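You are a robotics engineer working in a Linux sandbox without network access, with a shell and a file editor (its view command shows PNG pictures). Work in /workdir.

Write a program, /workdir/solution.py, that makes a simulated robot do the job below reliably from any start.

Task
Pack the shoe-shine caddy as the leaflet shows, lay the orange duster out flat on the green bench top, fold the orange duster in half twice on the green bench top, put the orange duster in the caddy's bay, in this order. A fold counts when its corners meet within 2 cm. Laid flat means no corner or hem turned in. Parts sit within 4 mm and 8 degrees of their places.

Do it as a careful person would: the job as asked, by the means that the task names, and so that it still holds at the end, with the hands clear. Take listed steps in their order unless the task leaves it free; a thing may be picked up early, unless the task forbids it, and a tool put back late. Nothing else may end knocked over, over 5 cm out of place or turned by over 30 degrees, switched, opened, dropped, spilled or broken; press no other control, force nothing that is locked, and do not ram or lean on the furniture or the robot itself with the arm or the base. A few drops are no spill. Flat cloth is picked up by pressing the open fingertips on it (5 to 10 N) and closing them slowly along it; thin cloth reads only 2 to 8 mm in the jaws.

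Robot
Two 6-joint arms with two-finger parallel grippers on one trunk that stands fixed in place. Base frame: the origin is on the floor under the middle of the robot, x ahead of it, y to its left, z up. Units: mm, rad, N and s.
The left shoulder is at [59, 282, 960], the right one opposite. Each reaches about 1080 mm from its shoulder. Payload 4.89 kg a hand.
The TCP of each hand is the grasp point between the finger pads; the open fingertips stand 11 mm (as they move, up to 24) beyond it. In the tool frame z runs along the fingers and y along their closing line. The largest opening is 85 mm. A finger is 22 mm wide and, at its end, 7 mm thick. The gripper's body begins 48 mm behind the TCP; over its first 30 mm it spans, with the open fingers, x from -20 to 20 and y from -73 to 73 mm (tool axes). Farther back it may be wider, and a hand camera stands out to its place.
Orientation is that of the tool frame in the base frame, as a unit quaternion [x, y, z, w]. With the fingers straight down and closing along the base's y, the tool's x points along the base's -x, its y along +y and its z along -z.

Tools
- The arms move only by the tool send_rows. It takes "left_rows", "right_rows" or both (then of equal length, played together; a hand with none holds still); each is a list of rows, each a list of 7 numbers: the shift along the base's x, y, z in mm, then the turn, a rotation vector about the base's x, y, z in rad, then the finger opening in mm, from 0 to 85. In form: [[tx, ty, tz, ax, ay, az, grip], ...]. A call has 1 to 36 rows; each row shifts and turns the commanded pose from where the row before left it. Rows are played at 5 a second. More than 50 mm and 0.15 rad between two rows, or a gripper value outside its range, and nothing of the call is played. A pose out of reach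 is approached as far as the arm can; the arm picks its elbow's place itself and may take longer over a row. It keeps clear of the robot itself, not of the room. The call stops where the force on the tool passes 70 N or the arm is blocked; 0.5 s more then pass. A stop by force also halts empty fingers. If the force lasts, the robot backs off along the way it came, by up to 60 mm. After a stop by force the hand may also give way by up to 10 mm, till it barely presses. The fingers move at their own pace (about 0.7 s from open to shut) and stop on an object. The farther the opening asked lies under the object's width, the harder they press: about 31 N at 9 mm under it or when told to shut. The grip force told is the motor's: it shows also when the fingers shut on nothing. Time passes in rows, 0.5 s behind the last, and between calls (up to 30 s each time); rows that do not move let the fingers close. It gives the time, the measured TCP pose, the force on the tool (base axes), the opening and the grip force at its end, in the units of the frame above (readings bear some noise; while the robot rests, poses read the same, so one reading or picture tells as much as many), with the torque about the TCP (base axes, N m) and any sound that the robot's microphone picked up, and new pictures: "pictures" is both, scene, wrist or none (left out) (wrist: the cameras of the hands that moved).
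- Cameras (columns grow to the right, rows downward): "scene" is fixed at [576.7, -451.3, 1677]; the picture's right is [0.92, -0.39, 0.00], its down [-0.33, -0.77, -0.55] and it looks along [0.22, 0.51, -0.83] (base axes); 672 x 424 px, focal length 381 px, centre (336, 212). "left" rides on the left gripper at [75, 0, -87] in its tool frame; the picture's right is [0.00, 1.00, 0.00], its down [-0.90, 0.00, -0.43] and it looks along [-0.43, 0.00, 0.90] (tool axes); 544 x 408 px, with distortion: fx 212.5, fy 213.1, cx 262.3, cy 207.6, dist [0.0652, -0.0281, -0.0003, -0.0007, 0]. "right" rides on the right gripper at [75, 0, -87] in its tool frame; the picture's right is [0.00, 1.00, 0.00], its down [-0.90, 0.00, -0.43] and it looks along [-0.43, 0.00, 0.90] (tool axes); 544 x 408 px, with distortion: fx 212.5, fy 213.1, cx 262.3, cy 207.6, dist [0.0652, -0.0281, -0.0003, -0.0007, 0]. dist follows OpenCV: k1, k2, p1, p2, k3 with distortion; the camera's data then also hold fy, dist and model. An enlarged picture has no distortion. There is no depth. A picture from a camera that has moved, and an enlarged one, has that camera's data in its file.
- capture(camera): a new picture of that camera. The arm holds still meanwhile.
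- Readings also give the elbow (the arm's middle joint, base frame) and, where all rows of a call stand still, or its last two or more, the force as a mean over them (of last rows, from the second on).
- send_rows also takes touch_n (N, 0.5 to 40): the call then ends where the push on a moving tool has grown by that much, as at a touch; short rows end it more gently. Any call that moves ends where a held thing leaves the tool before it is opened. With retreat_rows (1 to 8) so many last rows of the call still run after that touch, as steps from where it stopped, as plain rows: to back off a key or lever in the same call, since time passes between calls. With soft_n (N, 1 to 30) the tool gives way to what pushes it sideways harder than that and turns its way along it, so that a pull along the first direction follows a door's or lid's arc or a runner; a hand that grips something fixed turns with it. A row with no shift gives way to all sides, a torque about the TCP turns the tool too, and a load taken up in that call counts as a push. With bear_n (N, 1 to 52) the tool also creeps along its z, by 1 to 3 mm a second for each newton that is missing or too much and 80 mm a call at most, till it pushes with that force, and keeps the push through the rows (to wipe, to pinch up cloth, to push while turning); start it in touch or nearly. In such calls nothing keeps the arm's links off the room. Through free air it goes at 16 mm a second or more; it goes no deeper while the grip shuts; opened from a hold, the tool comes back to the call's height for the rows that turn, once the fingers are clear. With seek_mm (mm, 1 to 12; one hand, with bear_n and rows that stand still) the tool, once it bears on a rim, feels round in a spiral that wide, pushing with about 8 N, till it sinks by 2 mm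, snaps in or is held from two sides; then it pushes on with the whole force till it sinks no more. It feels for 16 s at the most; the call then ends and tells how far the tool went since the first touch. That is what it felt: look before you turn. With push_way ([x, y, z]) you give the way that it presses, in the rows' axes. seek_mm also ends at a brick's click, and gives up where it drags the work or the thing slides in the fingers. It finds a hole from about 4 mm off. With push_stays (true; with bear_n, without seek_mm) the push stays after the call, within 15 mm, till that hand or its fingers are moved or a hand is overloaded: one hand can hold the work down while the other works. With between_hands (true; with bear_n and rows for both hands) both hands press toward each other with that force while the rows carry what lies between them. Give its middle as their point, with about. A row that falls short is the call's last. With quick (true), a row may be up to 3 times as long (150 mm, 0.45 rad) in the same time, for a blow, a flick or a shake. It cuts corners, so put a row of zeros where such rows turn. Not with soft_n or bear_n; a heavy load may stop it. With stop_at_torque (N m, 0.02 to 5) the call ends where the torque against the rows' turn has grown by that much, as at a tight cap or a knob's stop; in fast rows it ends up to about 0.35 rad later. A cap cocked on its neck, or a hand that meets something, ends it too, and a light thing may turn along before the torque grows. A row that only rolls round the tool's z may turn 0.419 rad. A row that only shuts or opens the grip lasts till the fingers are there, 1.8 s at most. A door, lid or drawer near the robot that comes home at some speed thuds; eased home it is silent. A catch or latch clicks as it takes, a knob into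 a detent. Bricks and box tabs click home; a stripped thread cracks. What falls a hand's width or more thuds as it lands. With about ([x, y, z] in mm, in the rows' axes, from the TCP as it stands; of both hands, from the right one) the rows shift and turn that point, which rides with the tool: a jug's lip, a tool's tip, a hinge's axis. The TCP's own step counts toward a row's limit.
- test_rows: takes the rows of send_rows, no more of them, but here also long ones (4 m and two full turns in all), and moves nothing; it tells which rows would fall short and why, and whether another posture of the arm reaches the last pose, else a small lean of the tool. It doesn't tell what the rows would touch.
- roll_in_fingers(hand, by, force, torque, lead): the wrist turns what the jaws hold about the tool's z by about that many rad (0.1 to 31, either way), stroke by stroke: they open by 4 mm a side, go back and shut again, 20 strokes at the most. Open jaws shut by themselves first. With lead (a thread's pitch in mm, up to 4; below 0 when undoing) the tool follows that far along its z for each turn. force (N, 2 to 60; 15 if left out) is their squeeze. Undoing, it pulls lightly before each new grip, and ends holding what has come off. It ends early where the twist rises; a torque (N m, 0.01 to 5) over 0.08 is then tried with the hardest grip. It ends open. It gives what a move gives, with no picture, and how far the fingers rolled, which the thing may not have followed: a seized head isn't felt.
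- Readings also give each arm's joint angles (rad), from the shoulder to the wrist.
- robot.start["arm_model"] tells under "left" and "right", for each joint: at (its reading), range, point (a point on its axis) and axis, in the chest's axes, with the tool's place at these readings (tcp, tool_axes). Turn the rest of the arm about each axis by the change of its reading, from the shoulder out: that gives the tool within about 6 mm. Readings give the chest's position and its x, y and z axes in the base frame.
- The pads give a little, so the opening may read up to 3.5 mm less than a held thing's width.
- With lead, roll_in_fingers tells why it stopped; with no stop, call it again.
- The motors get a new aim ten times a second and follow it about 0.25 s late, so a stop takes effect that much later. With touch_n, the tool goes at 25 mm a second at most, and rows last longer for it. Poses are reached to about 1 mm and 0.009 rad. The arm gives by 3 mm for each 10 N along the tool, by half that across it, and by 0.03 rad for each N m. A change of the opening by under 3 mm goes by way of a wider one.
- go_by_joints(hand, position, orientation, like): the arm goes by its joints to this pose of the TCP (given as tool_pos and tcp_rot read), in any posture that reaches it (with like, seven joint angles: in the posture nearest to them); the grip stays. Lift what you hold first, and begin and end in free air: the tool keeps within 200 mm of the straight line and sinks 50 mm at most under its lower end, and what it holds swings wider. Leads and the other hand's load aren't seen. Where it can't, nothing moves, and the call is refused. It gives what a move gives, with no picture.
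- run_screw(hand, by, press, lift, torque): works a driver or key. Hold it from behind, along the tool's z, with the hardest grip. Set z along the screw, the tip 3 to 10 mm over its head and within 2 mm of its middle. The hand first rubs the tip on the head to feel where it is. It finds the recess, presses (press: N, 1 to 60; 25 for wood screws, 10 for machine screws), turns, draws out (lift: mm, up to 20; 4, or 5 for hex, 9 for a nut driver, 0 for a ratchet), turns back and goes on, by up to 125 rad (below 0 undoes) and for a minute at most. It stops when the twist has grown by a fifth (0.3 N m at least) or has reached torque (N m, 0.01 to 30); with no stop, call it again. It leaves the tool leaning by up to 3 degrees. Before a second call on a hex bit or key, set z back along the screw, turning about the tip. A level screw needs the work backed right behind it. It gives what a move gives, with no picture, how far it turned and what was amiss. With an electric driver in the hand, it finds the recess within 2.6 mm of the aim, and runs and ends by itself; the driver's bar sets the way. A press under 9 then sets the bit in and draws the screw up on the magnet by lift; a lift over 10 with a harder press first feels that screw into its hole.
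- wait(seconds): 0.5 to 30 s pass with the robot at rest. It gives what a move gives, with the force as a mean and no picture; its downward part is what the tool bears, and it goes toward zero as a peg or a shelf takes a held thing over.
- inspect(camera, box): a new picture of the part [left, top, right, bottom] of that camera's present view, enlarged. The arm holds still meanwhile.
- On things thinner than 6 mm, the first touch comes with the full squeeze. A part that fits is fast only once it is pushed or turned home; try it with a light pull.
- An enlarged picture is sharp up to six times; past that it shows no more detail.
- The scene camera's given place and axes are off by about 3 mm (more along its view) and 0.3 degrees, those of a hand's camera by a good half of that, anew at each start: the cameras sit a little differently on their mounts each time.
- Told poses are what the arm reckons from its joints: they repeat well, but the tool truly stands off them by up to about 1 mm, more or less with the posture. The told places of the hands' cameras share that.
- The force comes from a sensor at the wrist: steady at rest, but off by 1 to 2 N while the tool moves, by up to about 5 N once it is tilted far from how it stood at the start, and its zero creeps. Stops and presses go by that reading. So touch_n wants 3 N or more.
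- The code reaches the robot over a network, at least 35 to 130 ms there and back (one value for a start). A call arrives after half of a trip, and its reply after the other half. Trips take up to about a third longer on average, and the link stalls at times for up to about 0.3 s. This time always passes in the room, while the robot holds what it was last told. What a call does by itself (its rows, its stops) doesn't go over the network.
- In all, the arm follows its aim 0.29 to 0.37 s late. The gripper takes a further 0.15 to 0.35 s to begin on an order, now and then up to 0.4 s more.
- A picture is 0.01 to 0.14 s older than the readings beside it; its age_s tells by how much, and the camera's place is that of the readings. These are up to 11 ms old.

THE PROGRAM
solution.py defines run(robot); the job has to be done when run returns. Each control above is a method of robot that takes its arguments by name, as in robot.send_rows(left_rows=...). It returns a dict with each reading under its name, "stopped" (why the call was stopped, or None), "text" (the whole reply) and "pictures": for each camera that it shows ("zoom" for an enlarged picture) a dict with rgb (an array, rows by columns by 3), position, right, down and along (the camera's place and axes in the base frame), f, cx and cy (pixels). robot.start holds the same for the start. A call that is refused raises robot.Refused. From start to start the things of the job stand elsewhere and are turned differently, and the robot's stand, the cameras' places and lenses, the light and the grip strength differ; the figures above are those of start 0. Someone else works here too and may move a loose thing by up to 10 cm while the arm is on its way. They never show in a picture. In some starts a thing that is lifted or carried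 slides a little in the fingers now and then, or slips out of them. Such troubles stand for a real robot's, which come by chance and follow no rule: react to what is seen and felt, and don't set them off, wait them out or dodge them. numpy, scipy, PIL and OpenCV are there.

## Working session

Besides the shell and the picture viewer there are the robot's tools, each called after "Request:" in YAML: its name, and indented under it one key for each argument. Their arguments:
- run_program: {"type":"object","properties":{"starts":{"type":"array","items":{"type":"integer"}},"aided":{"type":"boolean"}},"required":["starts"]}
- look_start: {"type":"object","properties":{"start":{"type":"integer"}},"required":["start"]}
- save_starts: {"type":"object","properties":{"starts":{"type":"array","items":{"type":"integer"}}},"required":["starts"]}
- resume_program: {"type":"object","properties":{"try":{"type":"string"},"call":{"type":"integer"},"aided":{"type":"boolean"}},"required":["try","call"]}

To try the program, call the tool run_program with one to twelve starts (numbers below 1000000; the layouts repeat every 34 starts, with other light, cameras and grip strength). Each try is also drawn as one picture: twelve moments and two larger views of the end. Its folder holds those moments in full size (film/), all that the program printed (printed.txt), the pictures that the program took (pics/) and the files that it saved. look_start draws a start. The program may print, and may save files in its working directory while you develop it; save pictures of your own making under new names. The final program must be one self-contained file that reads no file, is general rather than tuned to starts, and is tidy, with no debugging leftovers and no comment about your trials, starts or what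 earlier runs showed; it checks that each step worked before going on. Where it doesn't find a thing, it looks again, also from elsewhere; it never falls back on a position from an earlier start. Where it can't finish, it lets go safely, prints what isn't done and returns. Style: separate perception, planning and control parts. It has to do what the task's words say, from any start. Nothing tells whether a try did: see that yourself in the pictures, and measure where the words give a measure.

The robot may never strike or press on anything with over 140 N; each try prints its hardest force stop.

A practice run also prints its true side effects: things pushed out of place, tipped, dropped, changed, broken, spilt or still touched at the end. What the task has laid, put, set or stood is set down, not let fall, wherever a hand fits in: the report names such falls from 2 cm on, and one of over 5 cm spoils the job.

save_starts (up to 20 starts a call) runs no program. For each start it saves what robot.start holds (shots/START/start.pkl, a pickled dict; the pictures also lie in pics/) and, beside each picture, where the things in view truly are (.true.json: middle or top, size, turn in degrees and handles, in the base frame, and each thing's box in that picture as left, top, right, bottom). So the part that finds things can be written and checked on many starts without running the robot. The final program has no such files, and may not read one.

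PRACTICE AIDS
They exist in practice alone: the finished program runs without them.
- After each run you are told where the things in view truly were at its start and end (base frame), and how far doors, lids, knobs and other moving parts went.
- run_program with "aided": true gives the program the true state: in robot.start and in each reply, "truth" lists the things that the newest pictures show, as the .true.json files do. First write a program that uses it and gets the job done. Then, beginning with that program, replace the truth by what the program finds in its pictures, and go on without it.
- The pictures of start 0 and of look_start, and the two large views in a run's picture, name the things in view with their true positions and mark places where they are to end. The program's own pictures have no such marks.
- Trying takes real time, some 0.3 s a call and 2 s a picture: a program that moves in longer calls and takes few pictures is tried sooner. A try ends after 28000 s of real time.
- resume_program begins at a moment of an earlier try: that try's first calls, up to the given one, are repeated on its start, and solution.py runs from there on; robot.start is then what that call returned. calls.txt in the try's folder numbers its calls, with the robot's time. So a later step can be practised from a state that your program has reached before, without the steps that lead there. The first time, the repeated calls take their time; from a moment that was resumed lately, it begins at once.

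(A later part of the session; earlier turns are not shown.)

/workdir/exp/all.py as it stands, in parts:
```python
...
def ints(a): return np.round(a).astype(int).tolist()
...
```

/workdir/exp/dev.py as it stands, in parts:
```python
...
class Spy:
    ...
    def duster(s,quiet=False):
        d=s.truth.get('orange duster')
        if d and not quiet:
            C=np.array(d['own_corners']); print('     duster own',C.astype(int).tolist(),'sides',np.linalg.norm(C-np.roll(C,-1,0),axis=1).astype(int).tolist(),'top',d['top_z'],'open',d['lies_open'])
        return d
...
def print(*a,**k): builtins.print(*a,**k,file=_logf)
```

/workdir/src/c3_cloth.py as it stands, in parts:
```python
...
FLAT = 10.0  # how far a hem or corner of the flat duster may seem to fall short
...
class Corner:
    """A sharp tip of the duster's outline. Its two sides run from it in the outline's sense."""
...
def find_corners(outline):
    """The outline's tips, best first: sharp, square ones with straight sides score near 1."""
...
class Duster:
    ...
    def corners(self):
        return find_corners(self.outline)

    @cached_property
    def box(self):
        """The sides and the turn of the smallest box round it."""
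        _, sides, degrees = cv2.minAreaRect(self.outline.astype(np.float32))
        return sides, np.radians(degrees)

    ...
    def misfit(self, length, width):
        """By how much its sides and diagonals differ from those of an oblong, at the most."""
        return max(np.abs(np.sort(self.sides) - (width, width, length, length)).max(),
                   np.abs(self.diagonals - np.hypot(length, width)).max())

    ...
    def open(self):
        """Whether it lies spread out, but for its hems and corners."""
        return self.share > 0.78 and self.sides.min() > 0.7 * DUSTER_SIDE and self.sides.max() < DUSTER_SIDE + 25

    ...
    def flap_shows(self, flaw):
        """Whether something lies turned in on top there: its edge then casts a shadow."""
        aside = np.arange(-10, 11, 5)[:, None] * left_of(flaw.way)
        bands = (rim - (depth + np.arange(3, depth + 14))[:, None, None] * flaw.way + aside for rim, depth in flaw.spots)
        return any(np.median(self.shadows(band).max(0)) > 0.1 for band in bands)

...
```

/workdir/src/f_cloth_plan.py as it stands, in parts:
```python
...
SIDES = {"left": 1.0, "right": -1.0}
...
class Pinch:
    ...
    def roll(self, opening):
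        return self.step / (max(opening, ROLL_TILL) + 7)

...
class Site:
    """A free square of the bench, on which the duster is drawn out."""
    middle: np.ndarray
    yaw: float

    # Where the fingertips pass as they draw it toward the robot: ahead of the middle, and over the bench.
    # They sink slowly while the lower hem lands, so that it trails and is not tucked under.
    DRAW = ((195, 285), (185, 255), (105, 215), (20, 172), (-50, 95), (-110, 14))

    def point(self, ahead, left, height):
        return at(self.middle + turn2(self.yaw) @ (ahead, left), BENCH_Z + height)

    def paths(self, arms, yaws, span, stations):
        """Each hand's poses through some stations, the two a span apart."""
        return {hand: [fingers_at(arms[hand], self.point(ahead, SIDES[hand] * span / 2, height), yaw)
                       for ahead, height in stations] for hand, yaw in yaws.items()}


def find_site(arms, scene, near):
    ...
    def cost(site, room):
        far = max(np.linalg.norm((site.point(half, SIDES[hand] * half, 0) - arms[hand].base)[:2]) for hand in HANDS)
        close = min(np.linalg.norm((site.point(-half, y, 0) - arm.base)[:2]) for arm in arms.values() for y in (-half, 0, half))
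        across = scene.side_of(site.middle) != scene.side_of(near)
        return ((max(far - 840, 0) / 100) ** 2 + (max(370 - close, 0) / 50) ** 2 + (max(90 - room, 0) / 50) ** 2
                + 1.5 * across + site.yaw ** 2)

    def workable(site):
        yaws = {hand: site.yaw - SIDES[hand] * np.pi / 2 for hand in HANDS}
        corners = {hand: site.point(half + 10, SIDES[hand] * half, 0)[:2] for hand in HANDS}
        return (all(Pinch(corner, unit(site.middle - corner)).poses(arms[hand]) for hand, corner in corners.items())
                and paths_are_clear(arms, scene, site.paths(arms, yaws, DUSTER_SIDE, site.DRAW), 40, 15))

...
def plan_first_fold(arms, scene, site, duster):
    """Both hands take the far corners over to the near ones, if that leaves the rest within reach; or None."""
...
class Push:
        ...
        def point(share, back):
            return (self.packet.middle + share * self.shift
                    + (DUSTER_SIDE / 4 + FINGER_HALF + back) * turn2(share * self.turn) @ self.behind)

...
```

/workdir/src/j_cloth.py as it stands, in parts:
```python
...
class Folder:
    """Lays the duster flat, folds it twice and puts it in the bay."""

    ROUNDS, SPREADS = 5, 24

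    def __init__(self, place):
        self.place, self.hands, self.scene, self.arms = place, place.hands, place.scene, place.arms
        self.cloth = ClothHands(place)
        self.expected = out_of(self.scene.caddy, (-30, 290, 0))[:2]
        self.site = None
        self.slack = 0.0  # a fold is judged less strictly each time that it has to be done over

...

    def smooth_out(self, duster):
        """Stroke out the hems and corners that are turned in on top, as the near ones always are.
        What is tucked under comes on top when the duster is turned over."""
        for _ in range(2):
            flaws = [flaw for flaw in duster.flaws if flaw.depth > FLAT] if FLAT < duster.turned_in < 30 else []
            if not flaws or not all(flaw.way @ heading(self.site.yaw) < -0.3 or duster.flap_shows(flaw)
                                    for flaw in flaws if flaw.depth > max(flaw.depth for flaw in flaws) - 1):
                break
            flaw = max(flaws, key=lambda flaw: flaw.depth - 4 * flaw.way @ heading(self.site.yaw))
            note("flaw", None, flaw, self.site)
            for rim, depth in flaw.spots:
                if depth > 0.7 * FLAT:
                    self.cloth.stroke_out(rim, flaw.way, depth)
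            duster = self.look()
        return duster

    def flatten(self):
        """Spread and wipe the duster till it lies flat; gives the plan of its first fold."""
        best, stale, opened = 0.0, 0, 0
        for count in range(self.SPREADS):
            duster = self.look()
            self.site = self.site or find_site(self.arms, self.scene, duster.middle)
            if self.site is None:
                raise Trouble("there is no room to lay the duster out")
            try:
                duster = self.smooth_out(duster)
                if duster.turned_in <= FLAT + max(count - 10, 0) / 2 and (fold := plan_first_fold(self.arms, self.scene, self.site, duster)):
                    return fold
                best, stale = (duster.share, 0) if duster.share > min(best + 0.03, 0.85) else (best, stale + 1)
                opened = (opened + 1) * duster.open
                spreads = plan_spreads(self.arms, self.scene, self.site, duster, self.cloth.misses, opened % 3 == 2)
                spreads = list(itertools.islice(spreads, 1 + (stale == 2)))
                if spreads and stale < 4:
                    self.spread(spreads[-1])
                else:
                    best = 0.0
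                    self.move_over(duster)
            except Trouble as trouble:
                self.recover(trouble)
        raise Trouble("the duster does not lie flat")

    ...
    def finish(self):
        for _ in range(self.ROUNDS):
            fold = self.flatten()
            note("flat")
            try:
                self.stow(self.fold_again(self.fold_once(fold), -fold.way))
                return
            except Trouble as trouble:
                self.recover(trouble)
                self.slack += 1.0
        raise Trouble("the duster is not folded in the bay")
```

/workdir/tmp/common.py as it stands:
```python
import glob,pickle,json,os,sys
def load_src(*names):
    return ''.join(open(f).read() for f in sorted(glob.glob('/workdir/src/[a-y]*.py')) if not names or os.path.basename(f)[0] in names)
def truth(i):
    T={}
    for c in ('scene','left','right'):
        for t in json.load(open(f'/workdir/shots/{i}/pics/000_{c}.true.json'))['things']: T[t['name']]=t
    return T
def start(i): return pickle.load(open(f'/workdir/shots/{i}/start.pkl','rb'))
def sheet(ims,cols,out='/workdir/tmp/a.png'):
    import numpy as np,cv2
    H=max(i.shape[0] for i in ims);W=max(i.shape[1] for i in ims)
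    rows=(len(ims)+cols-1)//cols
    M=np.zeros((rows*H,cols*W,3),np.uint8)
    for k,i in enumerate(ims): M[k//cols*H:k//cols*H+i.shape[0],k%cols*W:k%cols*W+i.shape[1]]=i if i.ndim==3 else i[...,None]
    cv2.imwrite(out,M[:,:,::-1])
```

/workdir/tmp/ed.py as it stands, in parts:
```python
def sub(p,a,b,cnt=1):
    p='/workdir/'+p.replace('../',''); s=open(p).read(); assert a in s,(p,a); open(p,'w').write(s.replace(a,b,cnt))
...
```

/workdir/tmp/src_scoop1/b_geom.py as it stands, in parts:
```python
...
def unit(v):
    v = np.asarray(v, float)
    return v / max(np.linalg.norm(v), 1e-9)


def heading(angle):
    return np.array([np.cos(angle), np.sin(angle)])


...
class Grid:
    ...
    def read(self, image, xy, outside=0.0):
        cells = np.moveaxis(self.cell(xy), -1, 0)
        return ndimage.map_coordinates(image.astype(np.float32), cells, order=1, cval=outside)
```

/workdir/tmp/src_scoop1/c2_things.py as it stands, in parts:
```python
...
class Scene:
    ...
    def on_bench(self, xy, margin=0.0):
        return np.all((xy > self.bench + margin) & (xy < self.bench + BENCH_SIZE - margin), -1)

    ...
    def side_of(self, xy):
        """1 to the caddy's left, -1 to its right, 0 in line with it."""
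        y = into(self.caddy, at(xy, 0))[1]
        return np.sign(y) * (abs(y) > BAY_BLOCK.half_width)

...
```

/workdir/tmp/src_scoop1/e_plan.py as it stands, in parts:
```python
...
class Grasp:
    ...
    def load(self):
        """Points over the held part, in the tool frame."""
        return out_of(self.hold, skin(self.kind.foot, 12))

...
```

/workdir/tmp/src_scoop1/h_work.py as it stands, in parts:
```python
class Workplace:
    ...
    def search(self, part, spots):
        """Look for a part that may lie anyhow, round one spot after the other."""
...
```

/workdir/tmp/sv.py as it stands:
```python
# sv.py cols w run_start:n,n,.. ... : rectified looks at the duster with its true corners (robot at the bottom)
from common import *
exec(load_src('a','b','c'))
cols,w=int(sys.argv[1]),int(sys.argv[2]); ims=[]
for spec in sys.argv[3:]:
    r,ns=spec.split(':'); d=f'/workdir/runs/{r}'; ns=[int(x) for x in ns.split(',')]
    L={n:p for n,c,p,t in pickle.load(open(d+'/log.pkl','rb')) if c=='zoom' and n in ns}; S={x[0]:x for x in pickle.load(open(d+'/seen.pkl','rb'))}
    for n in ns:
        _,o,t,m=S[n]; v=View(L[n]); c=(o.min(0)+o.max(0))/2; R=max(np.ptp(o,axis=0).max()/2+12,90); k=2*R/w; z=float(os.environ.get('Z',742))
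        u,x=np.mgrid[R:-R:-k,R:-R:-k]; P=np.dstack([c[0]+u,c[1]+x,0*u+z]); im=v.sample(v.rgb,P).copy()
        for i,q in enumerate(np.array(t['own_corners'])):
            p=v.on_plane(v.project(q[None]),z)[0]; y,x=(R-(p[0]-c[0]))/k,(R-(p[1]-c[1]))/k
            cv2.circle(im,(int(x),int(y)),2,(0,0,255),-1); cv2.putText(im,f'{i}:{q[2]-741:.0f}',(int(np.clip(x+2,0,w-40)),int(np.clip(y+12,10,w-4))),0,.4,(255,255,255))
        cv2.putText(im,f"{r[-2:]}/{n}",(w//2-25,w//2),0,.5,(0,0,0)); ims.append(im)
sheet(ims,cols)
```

View /workdir/tmp/a.png

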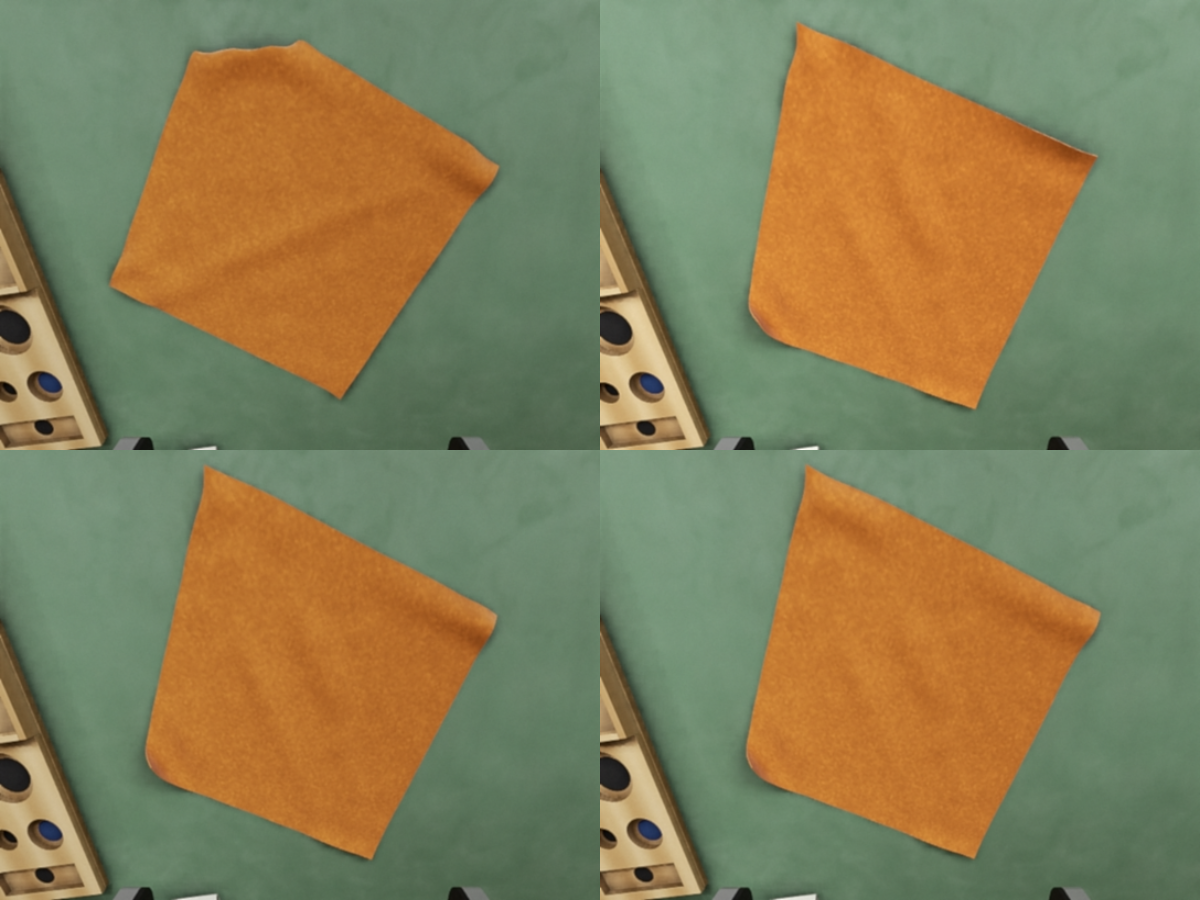

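```bash
cd /workdir/tmp; python3 - <<'E'
from ed import *
sub('src/c3_cloth.py','''        return find_corners(self.outline)
''','''        """The tips that may be its own corners, the likeliest first. Spread out, it has all four, however blunt."""
        found = find_corners(self.outline)
        rounded = [Corner(tip, unit(before - tip), unit(after - tip), 0.05)
                   for before, tip, after in zip(np.roll(self.tips, 1, 0), self.tips, np.roll(self.tips, -1, 0))
                   if self.open and all(np.linalg.norm(tip - corner.tip) > 30 for corner in found)]
        return found + rounded
''')
sub('src/j_cloth.py','''    def smooth_out(self, duster):
        """Stroke out the hems and corners that are turned in on top, as the near ones always are.
        What is tucked under comes on top when the duster is turned over."""''','''    def smooth_out(self, duster, any_flaw):
        """Stroke out the hems and corners that are turned in on top, as the near ones always are, or else any.
        What is tucked under comes on top when the duster is turned over."""''')
sub('src/j_cloth.py','''not all(flaw.way @ heading(self.site.yaw) < -0.3 or duster.flap_shows(flaw)''','''not all(any_flaw or flaw.way @ heading(self.site.yaw) < -0.3 or duster.flap_shows(flaw)''')
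sub('src/j_cloth.py','self.smooth_out(duster)','self.smooth_out(duster, opened > 1)')
E
cd ..; for s in 240 245 248 252 254; do echo == $s; grep -B3 -A1 "^FOLD1" runs/105_start$s/dev.txt | grep "FOLD1\|seen" | cut -c1-130; done
```

```text
== 240
[123 308 r403] seen  0.51/0.52 [274, 126, 277, 132, 306, 301] box [280, 137] top 759.0 
FOLD1 [0, 0, 0] [-2, 7, 7] [5, -6, 1] True
[325 796 r1279] seen  0.52/0.52 [270, 130, 281, 137, 303, 309] box [284, 138] top 758.0 
FOLD1 [32, 0, 0] [-22, -6, 4] [-7, -3, 3] True
[341 827 r1321] seen  0.52/0.53 [270, 131, 283, 137, 305, 309] box [285, 140] top 758.0 
FOLD1 [32, 0, 0] [-21, -5, 5] [-6, -4, 3] True
[356 858 r1361] seen  0.52/0.52 [271, 130, 282, 137, 304, 309] box [284, 140] top 758.0 
== 245
[107 241 r328] seen  0.49/0.51 -:0.9 2:0.8 -:0.7 -:0.3 
FOLD1 [0, 0, 0] [2, -1, 3] [-7, 1, 18] False
== 248
[94 221 r282] seen  0.55/0.53 [270, 138, 286, 144, 312, 311] box [288, 147] top 758.0 
FOLD1 [0, 0, 0] [26, -1, 1] [21, -2, 10] False
[192 436 r611] seen  0.52/0.52 [269, 129, 277, 133, 303, 302] box [282, 138] top 753.0 
FOLD1 [0, 0, 0] [-11, 2, 2] [-1, 4, 1] True
== 252
[93 221 r259] seen  0.45/0.46 [274, 118, 278, 119, 298, 303] box [285, 122] top 761.0 
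FOLD1 [81, 56, 19] [87, -25, 0] [-16, 5, 13] True
[130 290 r339] seen  0.42/0.44 0:0.9 -:0.8 2:0.7 -:0.4 
FOLD1 [0, 48, 0] [75, 10, 1] [-15, -2, 15] False
[283 659 r911] seen  0.54/0.54 [269, 128, 283, 146, 307, 309] box [292, 153] top 758.0 
FOLD1 [0, 0, 0] [41, 31, 17] [5, -18, 3] False
== 254
[112 271 r372] seen  0.51/0.51 [270, 135, 275, 130, 302, 304] box [279, 141] top 756.0 
FOLD1 [12, 0, 0] [2, 3, 3] [-1, -3, 8] True
[263 653 r1052] seen  0.46/0.46 [269, 124, 283, 114, 303, 298] box [286, 128] top 760.0 
FOLD1 [25, 43, 42] [4, 11, 9] [5, -3, 4] False
[298 720 r1137] seen  0.24/0.3 -:0.6 0:0.4 3:0.2 -:0.1 
FOLD1 [12, 0, 0] [9, 9, 10] [-18, 25, 11] False
```

```bash
cd /workdir/tmp; python3 sv.py 3 400 105_start245:107 105_start252:93,283 105_start254:263 105_start240:325 105_start248:94; for s in 245 252 254; do grep -A1 -B1 "^FLAT" ../runs/105_start$s/dev.txt | cut -c1-110; done
```

```text
[87 189 r261] seen  1.02/1.0 in 5 true [3, 3, -1, -1] z [5, 0, 1, 10] 
FLAT
[95 211 r284] pinched  r:1 l:2 w2.3 g34 w2.3 g25
[72 167 r190] seen  1.03/1.0 in 6 true [7, 3, 0, 4] z [3, 10, 1, 0] 
FLAT
[80 192 r216] pinched  r:2 l:3 w2.3 g17 w2.3 g27
--
[264 607 r830] seen  1.02/1.0 in 6 true [5, -9, 2, 3] z [4, 13, 1, 0] 
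FLAT
[271 631 r861] pinched  r:2 l:3 w2.3 g18 w2.3 g22
[93 221 r307] seen  1.01/0.99 in 8 true [2, -3, -6, -11] z [3, 3, 8, 18] 
FLAT
[100 241 r327] pinched  r:1 l:0 w2.3 g18 w2.3 g22
--
[244 603 r976] seen  1.00/0.97 in 8 true [-5, -7, -3, -2] z [0, 11, 0, 0] 
FLAT
[251 625 r1002] pinched  r:2 l:3 w2.3 g23 w2.3 g22
```

View /workdir/tmp/a.png

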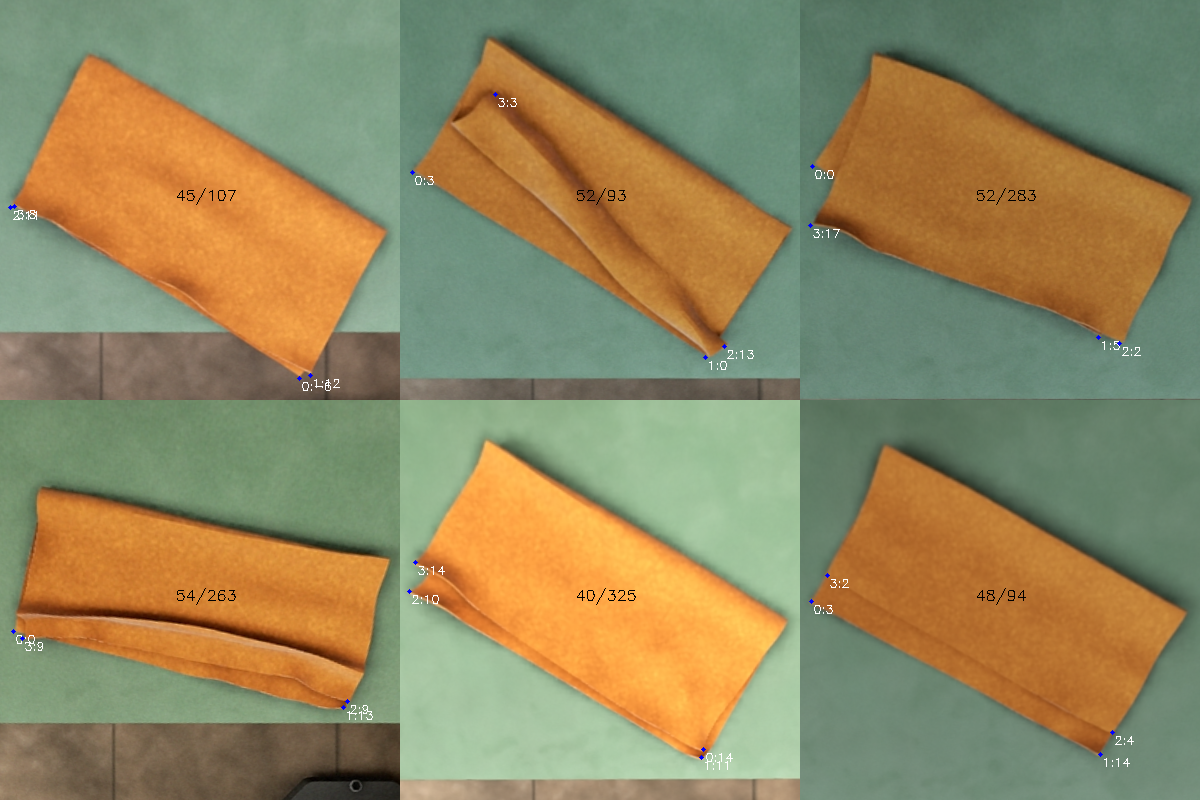

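```bash
cd /workdir; python3 - <<'E'
import pickle,glob,numpy as np,re
for d in sorted(glob.glob('runs/105_start*')+glob.glob('runs/098_start*')):
    txt=open(d+'/dev.txt').read(); bx=float(txt.split('[')[1].split()[0]); S={s[0]:s for s in pickle.load(open(d+'/seen.pkl','rb'))}
    out=[]
    for m in re.finditer(r'\[(\d+) [^\n]*seen[^\n]*\nFLAT\n(?:[^\n]*\n)*?\[(\d+) [^\n]*seen',txt):
        out.append([int(np.array(S[int(k)][2]['own_corners'])[:,0].min()-bx+355) for k in m.groups()])
    if bx>800: print(d[5:],bx,out)
E
```

```text
Traceback (most recent call last):
  File "<stdin>", line 3, in <module>
IndexError: list index out of range
```

```bash
cd /workdir; python3 - <<'E'
import pickle,glob,numpy as np,re
for d in sorted(glob.glob('runs/105_start*')+glob.glob('runs/098_start*')):
    try: txt=open(d+'/dev.txt').read(); bx=float(re.search(r'bench \[ ?(\d+)',txt)[1]); S={s[0]:s for s in pickle.load(open(d+'/seen.pkl','rb'))}
    except Exception as e: continue
    out=[]
    for m in re.finditer(r'\[(\d+) [^\n]*seen[^\n]*\nFLAT\n(?:[^\n]*\n)*?\[(\d+) [^\n]*seen',txt):
        out.append([int(np.array(S[int(k)][2]['own_corners'])[:,0].min()-bx+355) for k in m.groups()])
    if bx>800: print(d[5:],bx,out)
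E
```

```text
098_start209 880.0 [[8, 14]]
098_start211 830.0 [[38, 45]]
098_start215 980.0 [[0, -6]]
098_start218 880.0 [[43, 53]]
098_start219 930.0 [[57, 51]]
098_start222 930.0 [[24, 26]]
105_start240 930.0 [[7, 12], [27, 14]]
105_start243 880.0 []
105_start245 830.0 [[-13, -41]]
105_start248 830.0 [[43, 45], [11, 12]]
105_start249 980.0 [[32, 28]]
105_start252 880.0 [[31, 13], [41, 43]]
```

```bash
cd /workdir/tmp; python3 - <<'E'
from ed import *
sub('src/f_cloth_plan.py','((195, 285), (185, 255), (105, 215), (20, 172), (-50, 95), (-110, 14))','((210, 285), (200, 255), (120, 215), (35, 172), (-35, 95), (-95, 14))')
sub('src/f_cloth_plan.py','site.point(half + 10, SIDES[hand] * half, 0)[:2] for hand','site.point(half + 18, SIDES[hand] * half, 0)[:2] for hand')
sub('src/f_cloth_plan.py','''        across = scene.side_of(site.middle) != scene.side_of(near)
        return ((max(far - 840, 0) / 100) ** 2 + (max(370 - close, 0) / 50) ** 2 + (max(90 - room, 0) / 50) ** 2
                + 1.5 * across + site.yaw ** 2)''','''        from_edge = min(site.point(-half, y, 0)[0] for y in (-half, half)) - scene.bench[0]
        across = scene.side_of(site.middle) != scene.side_of(near)
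        return ((max(far - 830, 0) / 100) ** 2 + (max(355 - close, 0) / 50) ** 2 + (max(90 - room, 0) / 50) ** 2
                + (max(65 - from_edge, 0) / 35) ** 2 + 1.5 * across + site.yaw ** 2)''')
sub('src/j_cloth.py','''                if duster.turned_in <= FLAT + max(count - 10, 0) / 2 and (fold := plan_first_fold(self.arms, self.scene, self.site, duster)):
''','''                flat = duster.turned_in <= FLAT + max(count - 10, 0) / 2 and self.scene.on_bench(duster.outline, 0).all()
                if flat and (fold := plan_first_fold(self.arms, self.scene, self.site, duster)):
''')
sub('src/j_cloth.py','ROUNDS, SPREADS = 5, 24','ROUNDS, SPREADS = 10, 24')
sub('src/j_cloth.py','self.slack += 1.0','self.slack += 0.5')
sub('exp/all.py',"""'skew',""","""'box',ints(d.box[0]),'mis',int(d.misfit(135,135)),'top',R.truth['orange duster']['top_z'],'skew',""")
E
(python3 site4.py 0 2 3 5 7 8 & python3 site4.py 9 11 12 13 14 17; wait) 2>&1; cd ..; ./mk.sh exp/all.py exp/cl.py
```

```text
0 [980 200] site [ 823 -260] 0.25 f1 -1 f2 1 push 0.25 [-66 -25] tip [ 583 -209] l psi -0.29 1.35 turn -0.5 low 34 lean 0.80 1+2s
2 [930 100] site [798 365] -0.5 f1 -1 f2 1 push 0.75 [-156   50] tip [533 555] l psi -0.54 1.35 turn -0.2 low 34 lean 0.80 2+2s
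9 [630 100] site [548 365] -0.25 f1 -1 f2 1 push 0.25 [-198   75] tip [233 589] l psi -1.09 1.20 turn 0.0 low 34 lean 0.80 3+3s
11 [980   0] site [823 240] -0.25 f1 -1 f2 1 push 0.50 [-109   25] tip [583 395] l psi -0.54 1.35 turn -0.2 low 34 lean 0.80 1+1s
12 [580 150] site [498 365] -0.25 f1 -1 f2 1 push 0.25 [-198  100] tip [183 614] l psi -0.79 1.35 turn -1.6 low 34 lean 0.80 6+5s
13 [930 150] site [798 390] -0.5 f1 -1 f2 1 push 0.75 [-156   50] tip [533 580] l psi -0.54 1.35 turn -0.2 low 34 lean 0.80 1+2s
3 [780  50] site [648 315] -0.25 f1 -1 f2 1 push 0.00 [14 58] push 0.25 [-163   50] tip [383 572] l psi -0.79 1.35 turn 0.0 low 34 lean 0.80 6+14s
14 [880 100] site [748 365] -0.5 f1 -1 f2 1 push 0.75 [-156   50] tip [483 555] l psi -0.54 1.35 turn -0.2 low 34 lean 0.80 2+2s
5 [880  50] site [773 315] -0.5 f1 -1 f2 1 push 0.75 [-181   50] tip [482 505] l psi -0.84 1.35 turn -0.2 low 34 lean 0.80 2+2s
17 [780 150] site [673 415] -0.5 f1 -1 f2 1 push 0.50 [-195   75] tip [383 649] l psi -0.79 1.35 turn 0.0 low 34 lean 0.80 3+4s
7 [830  50] site [723 315] -0.5 f1 -1 f2 1 push 0.75 [-181   50] tip [432 505] l psi -0.84 1.35 turn -0.2 low 34 lean 0.80 2+2s
8 [930 200] site [ 798 -260] 0.5 f1 -1 f2 1 push 0.00 [-81 -25] tip [ 533 -231] l psi -0.29 1.35 turn -0.5 low 34 lean 0.80 1+2s
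DUPLICATE {'job'}
built
```

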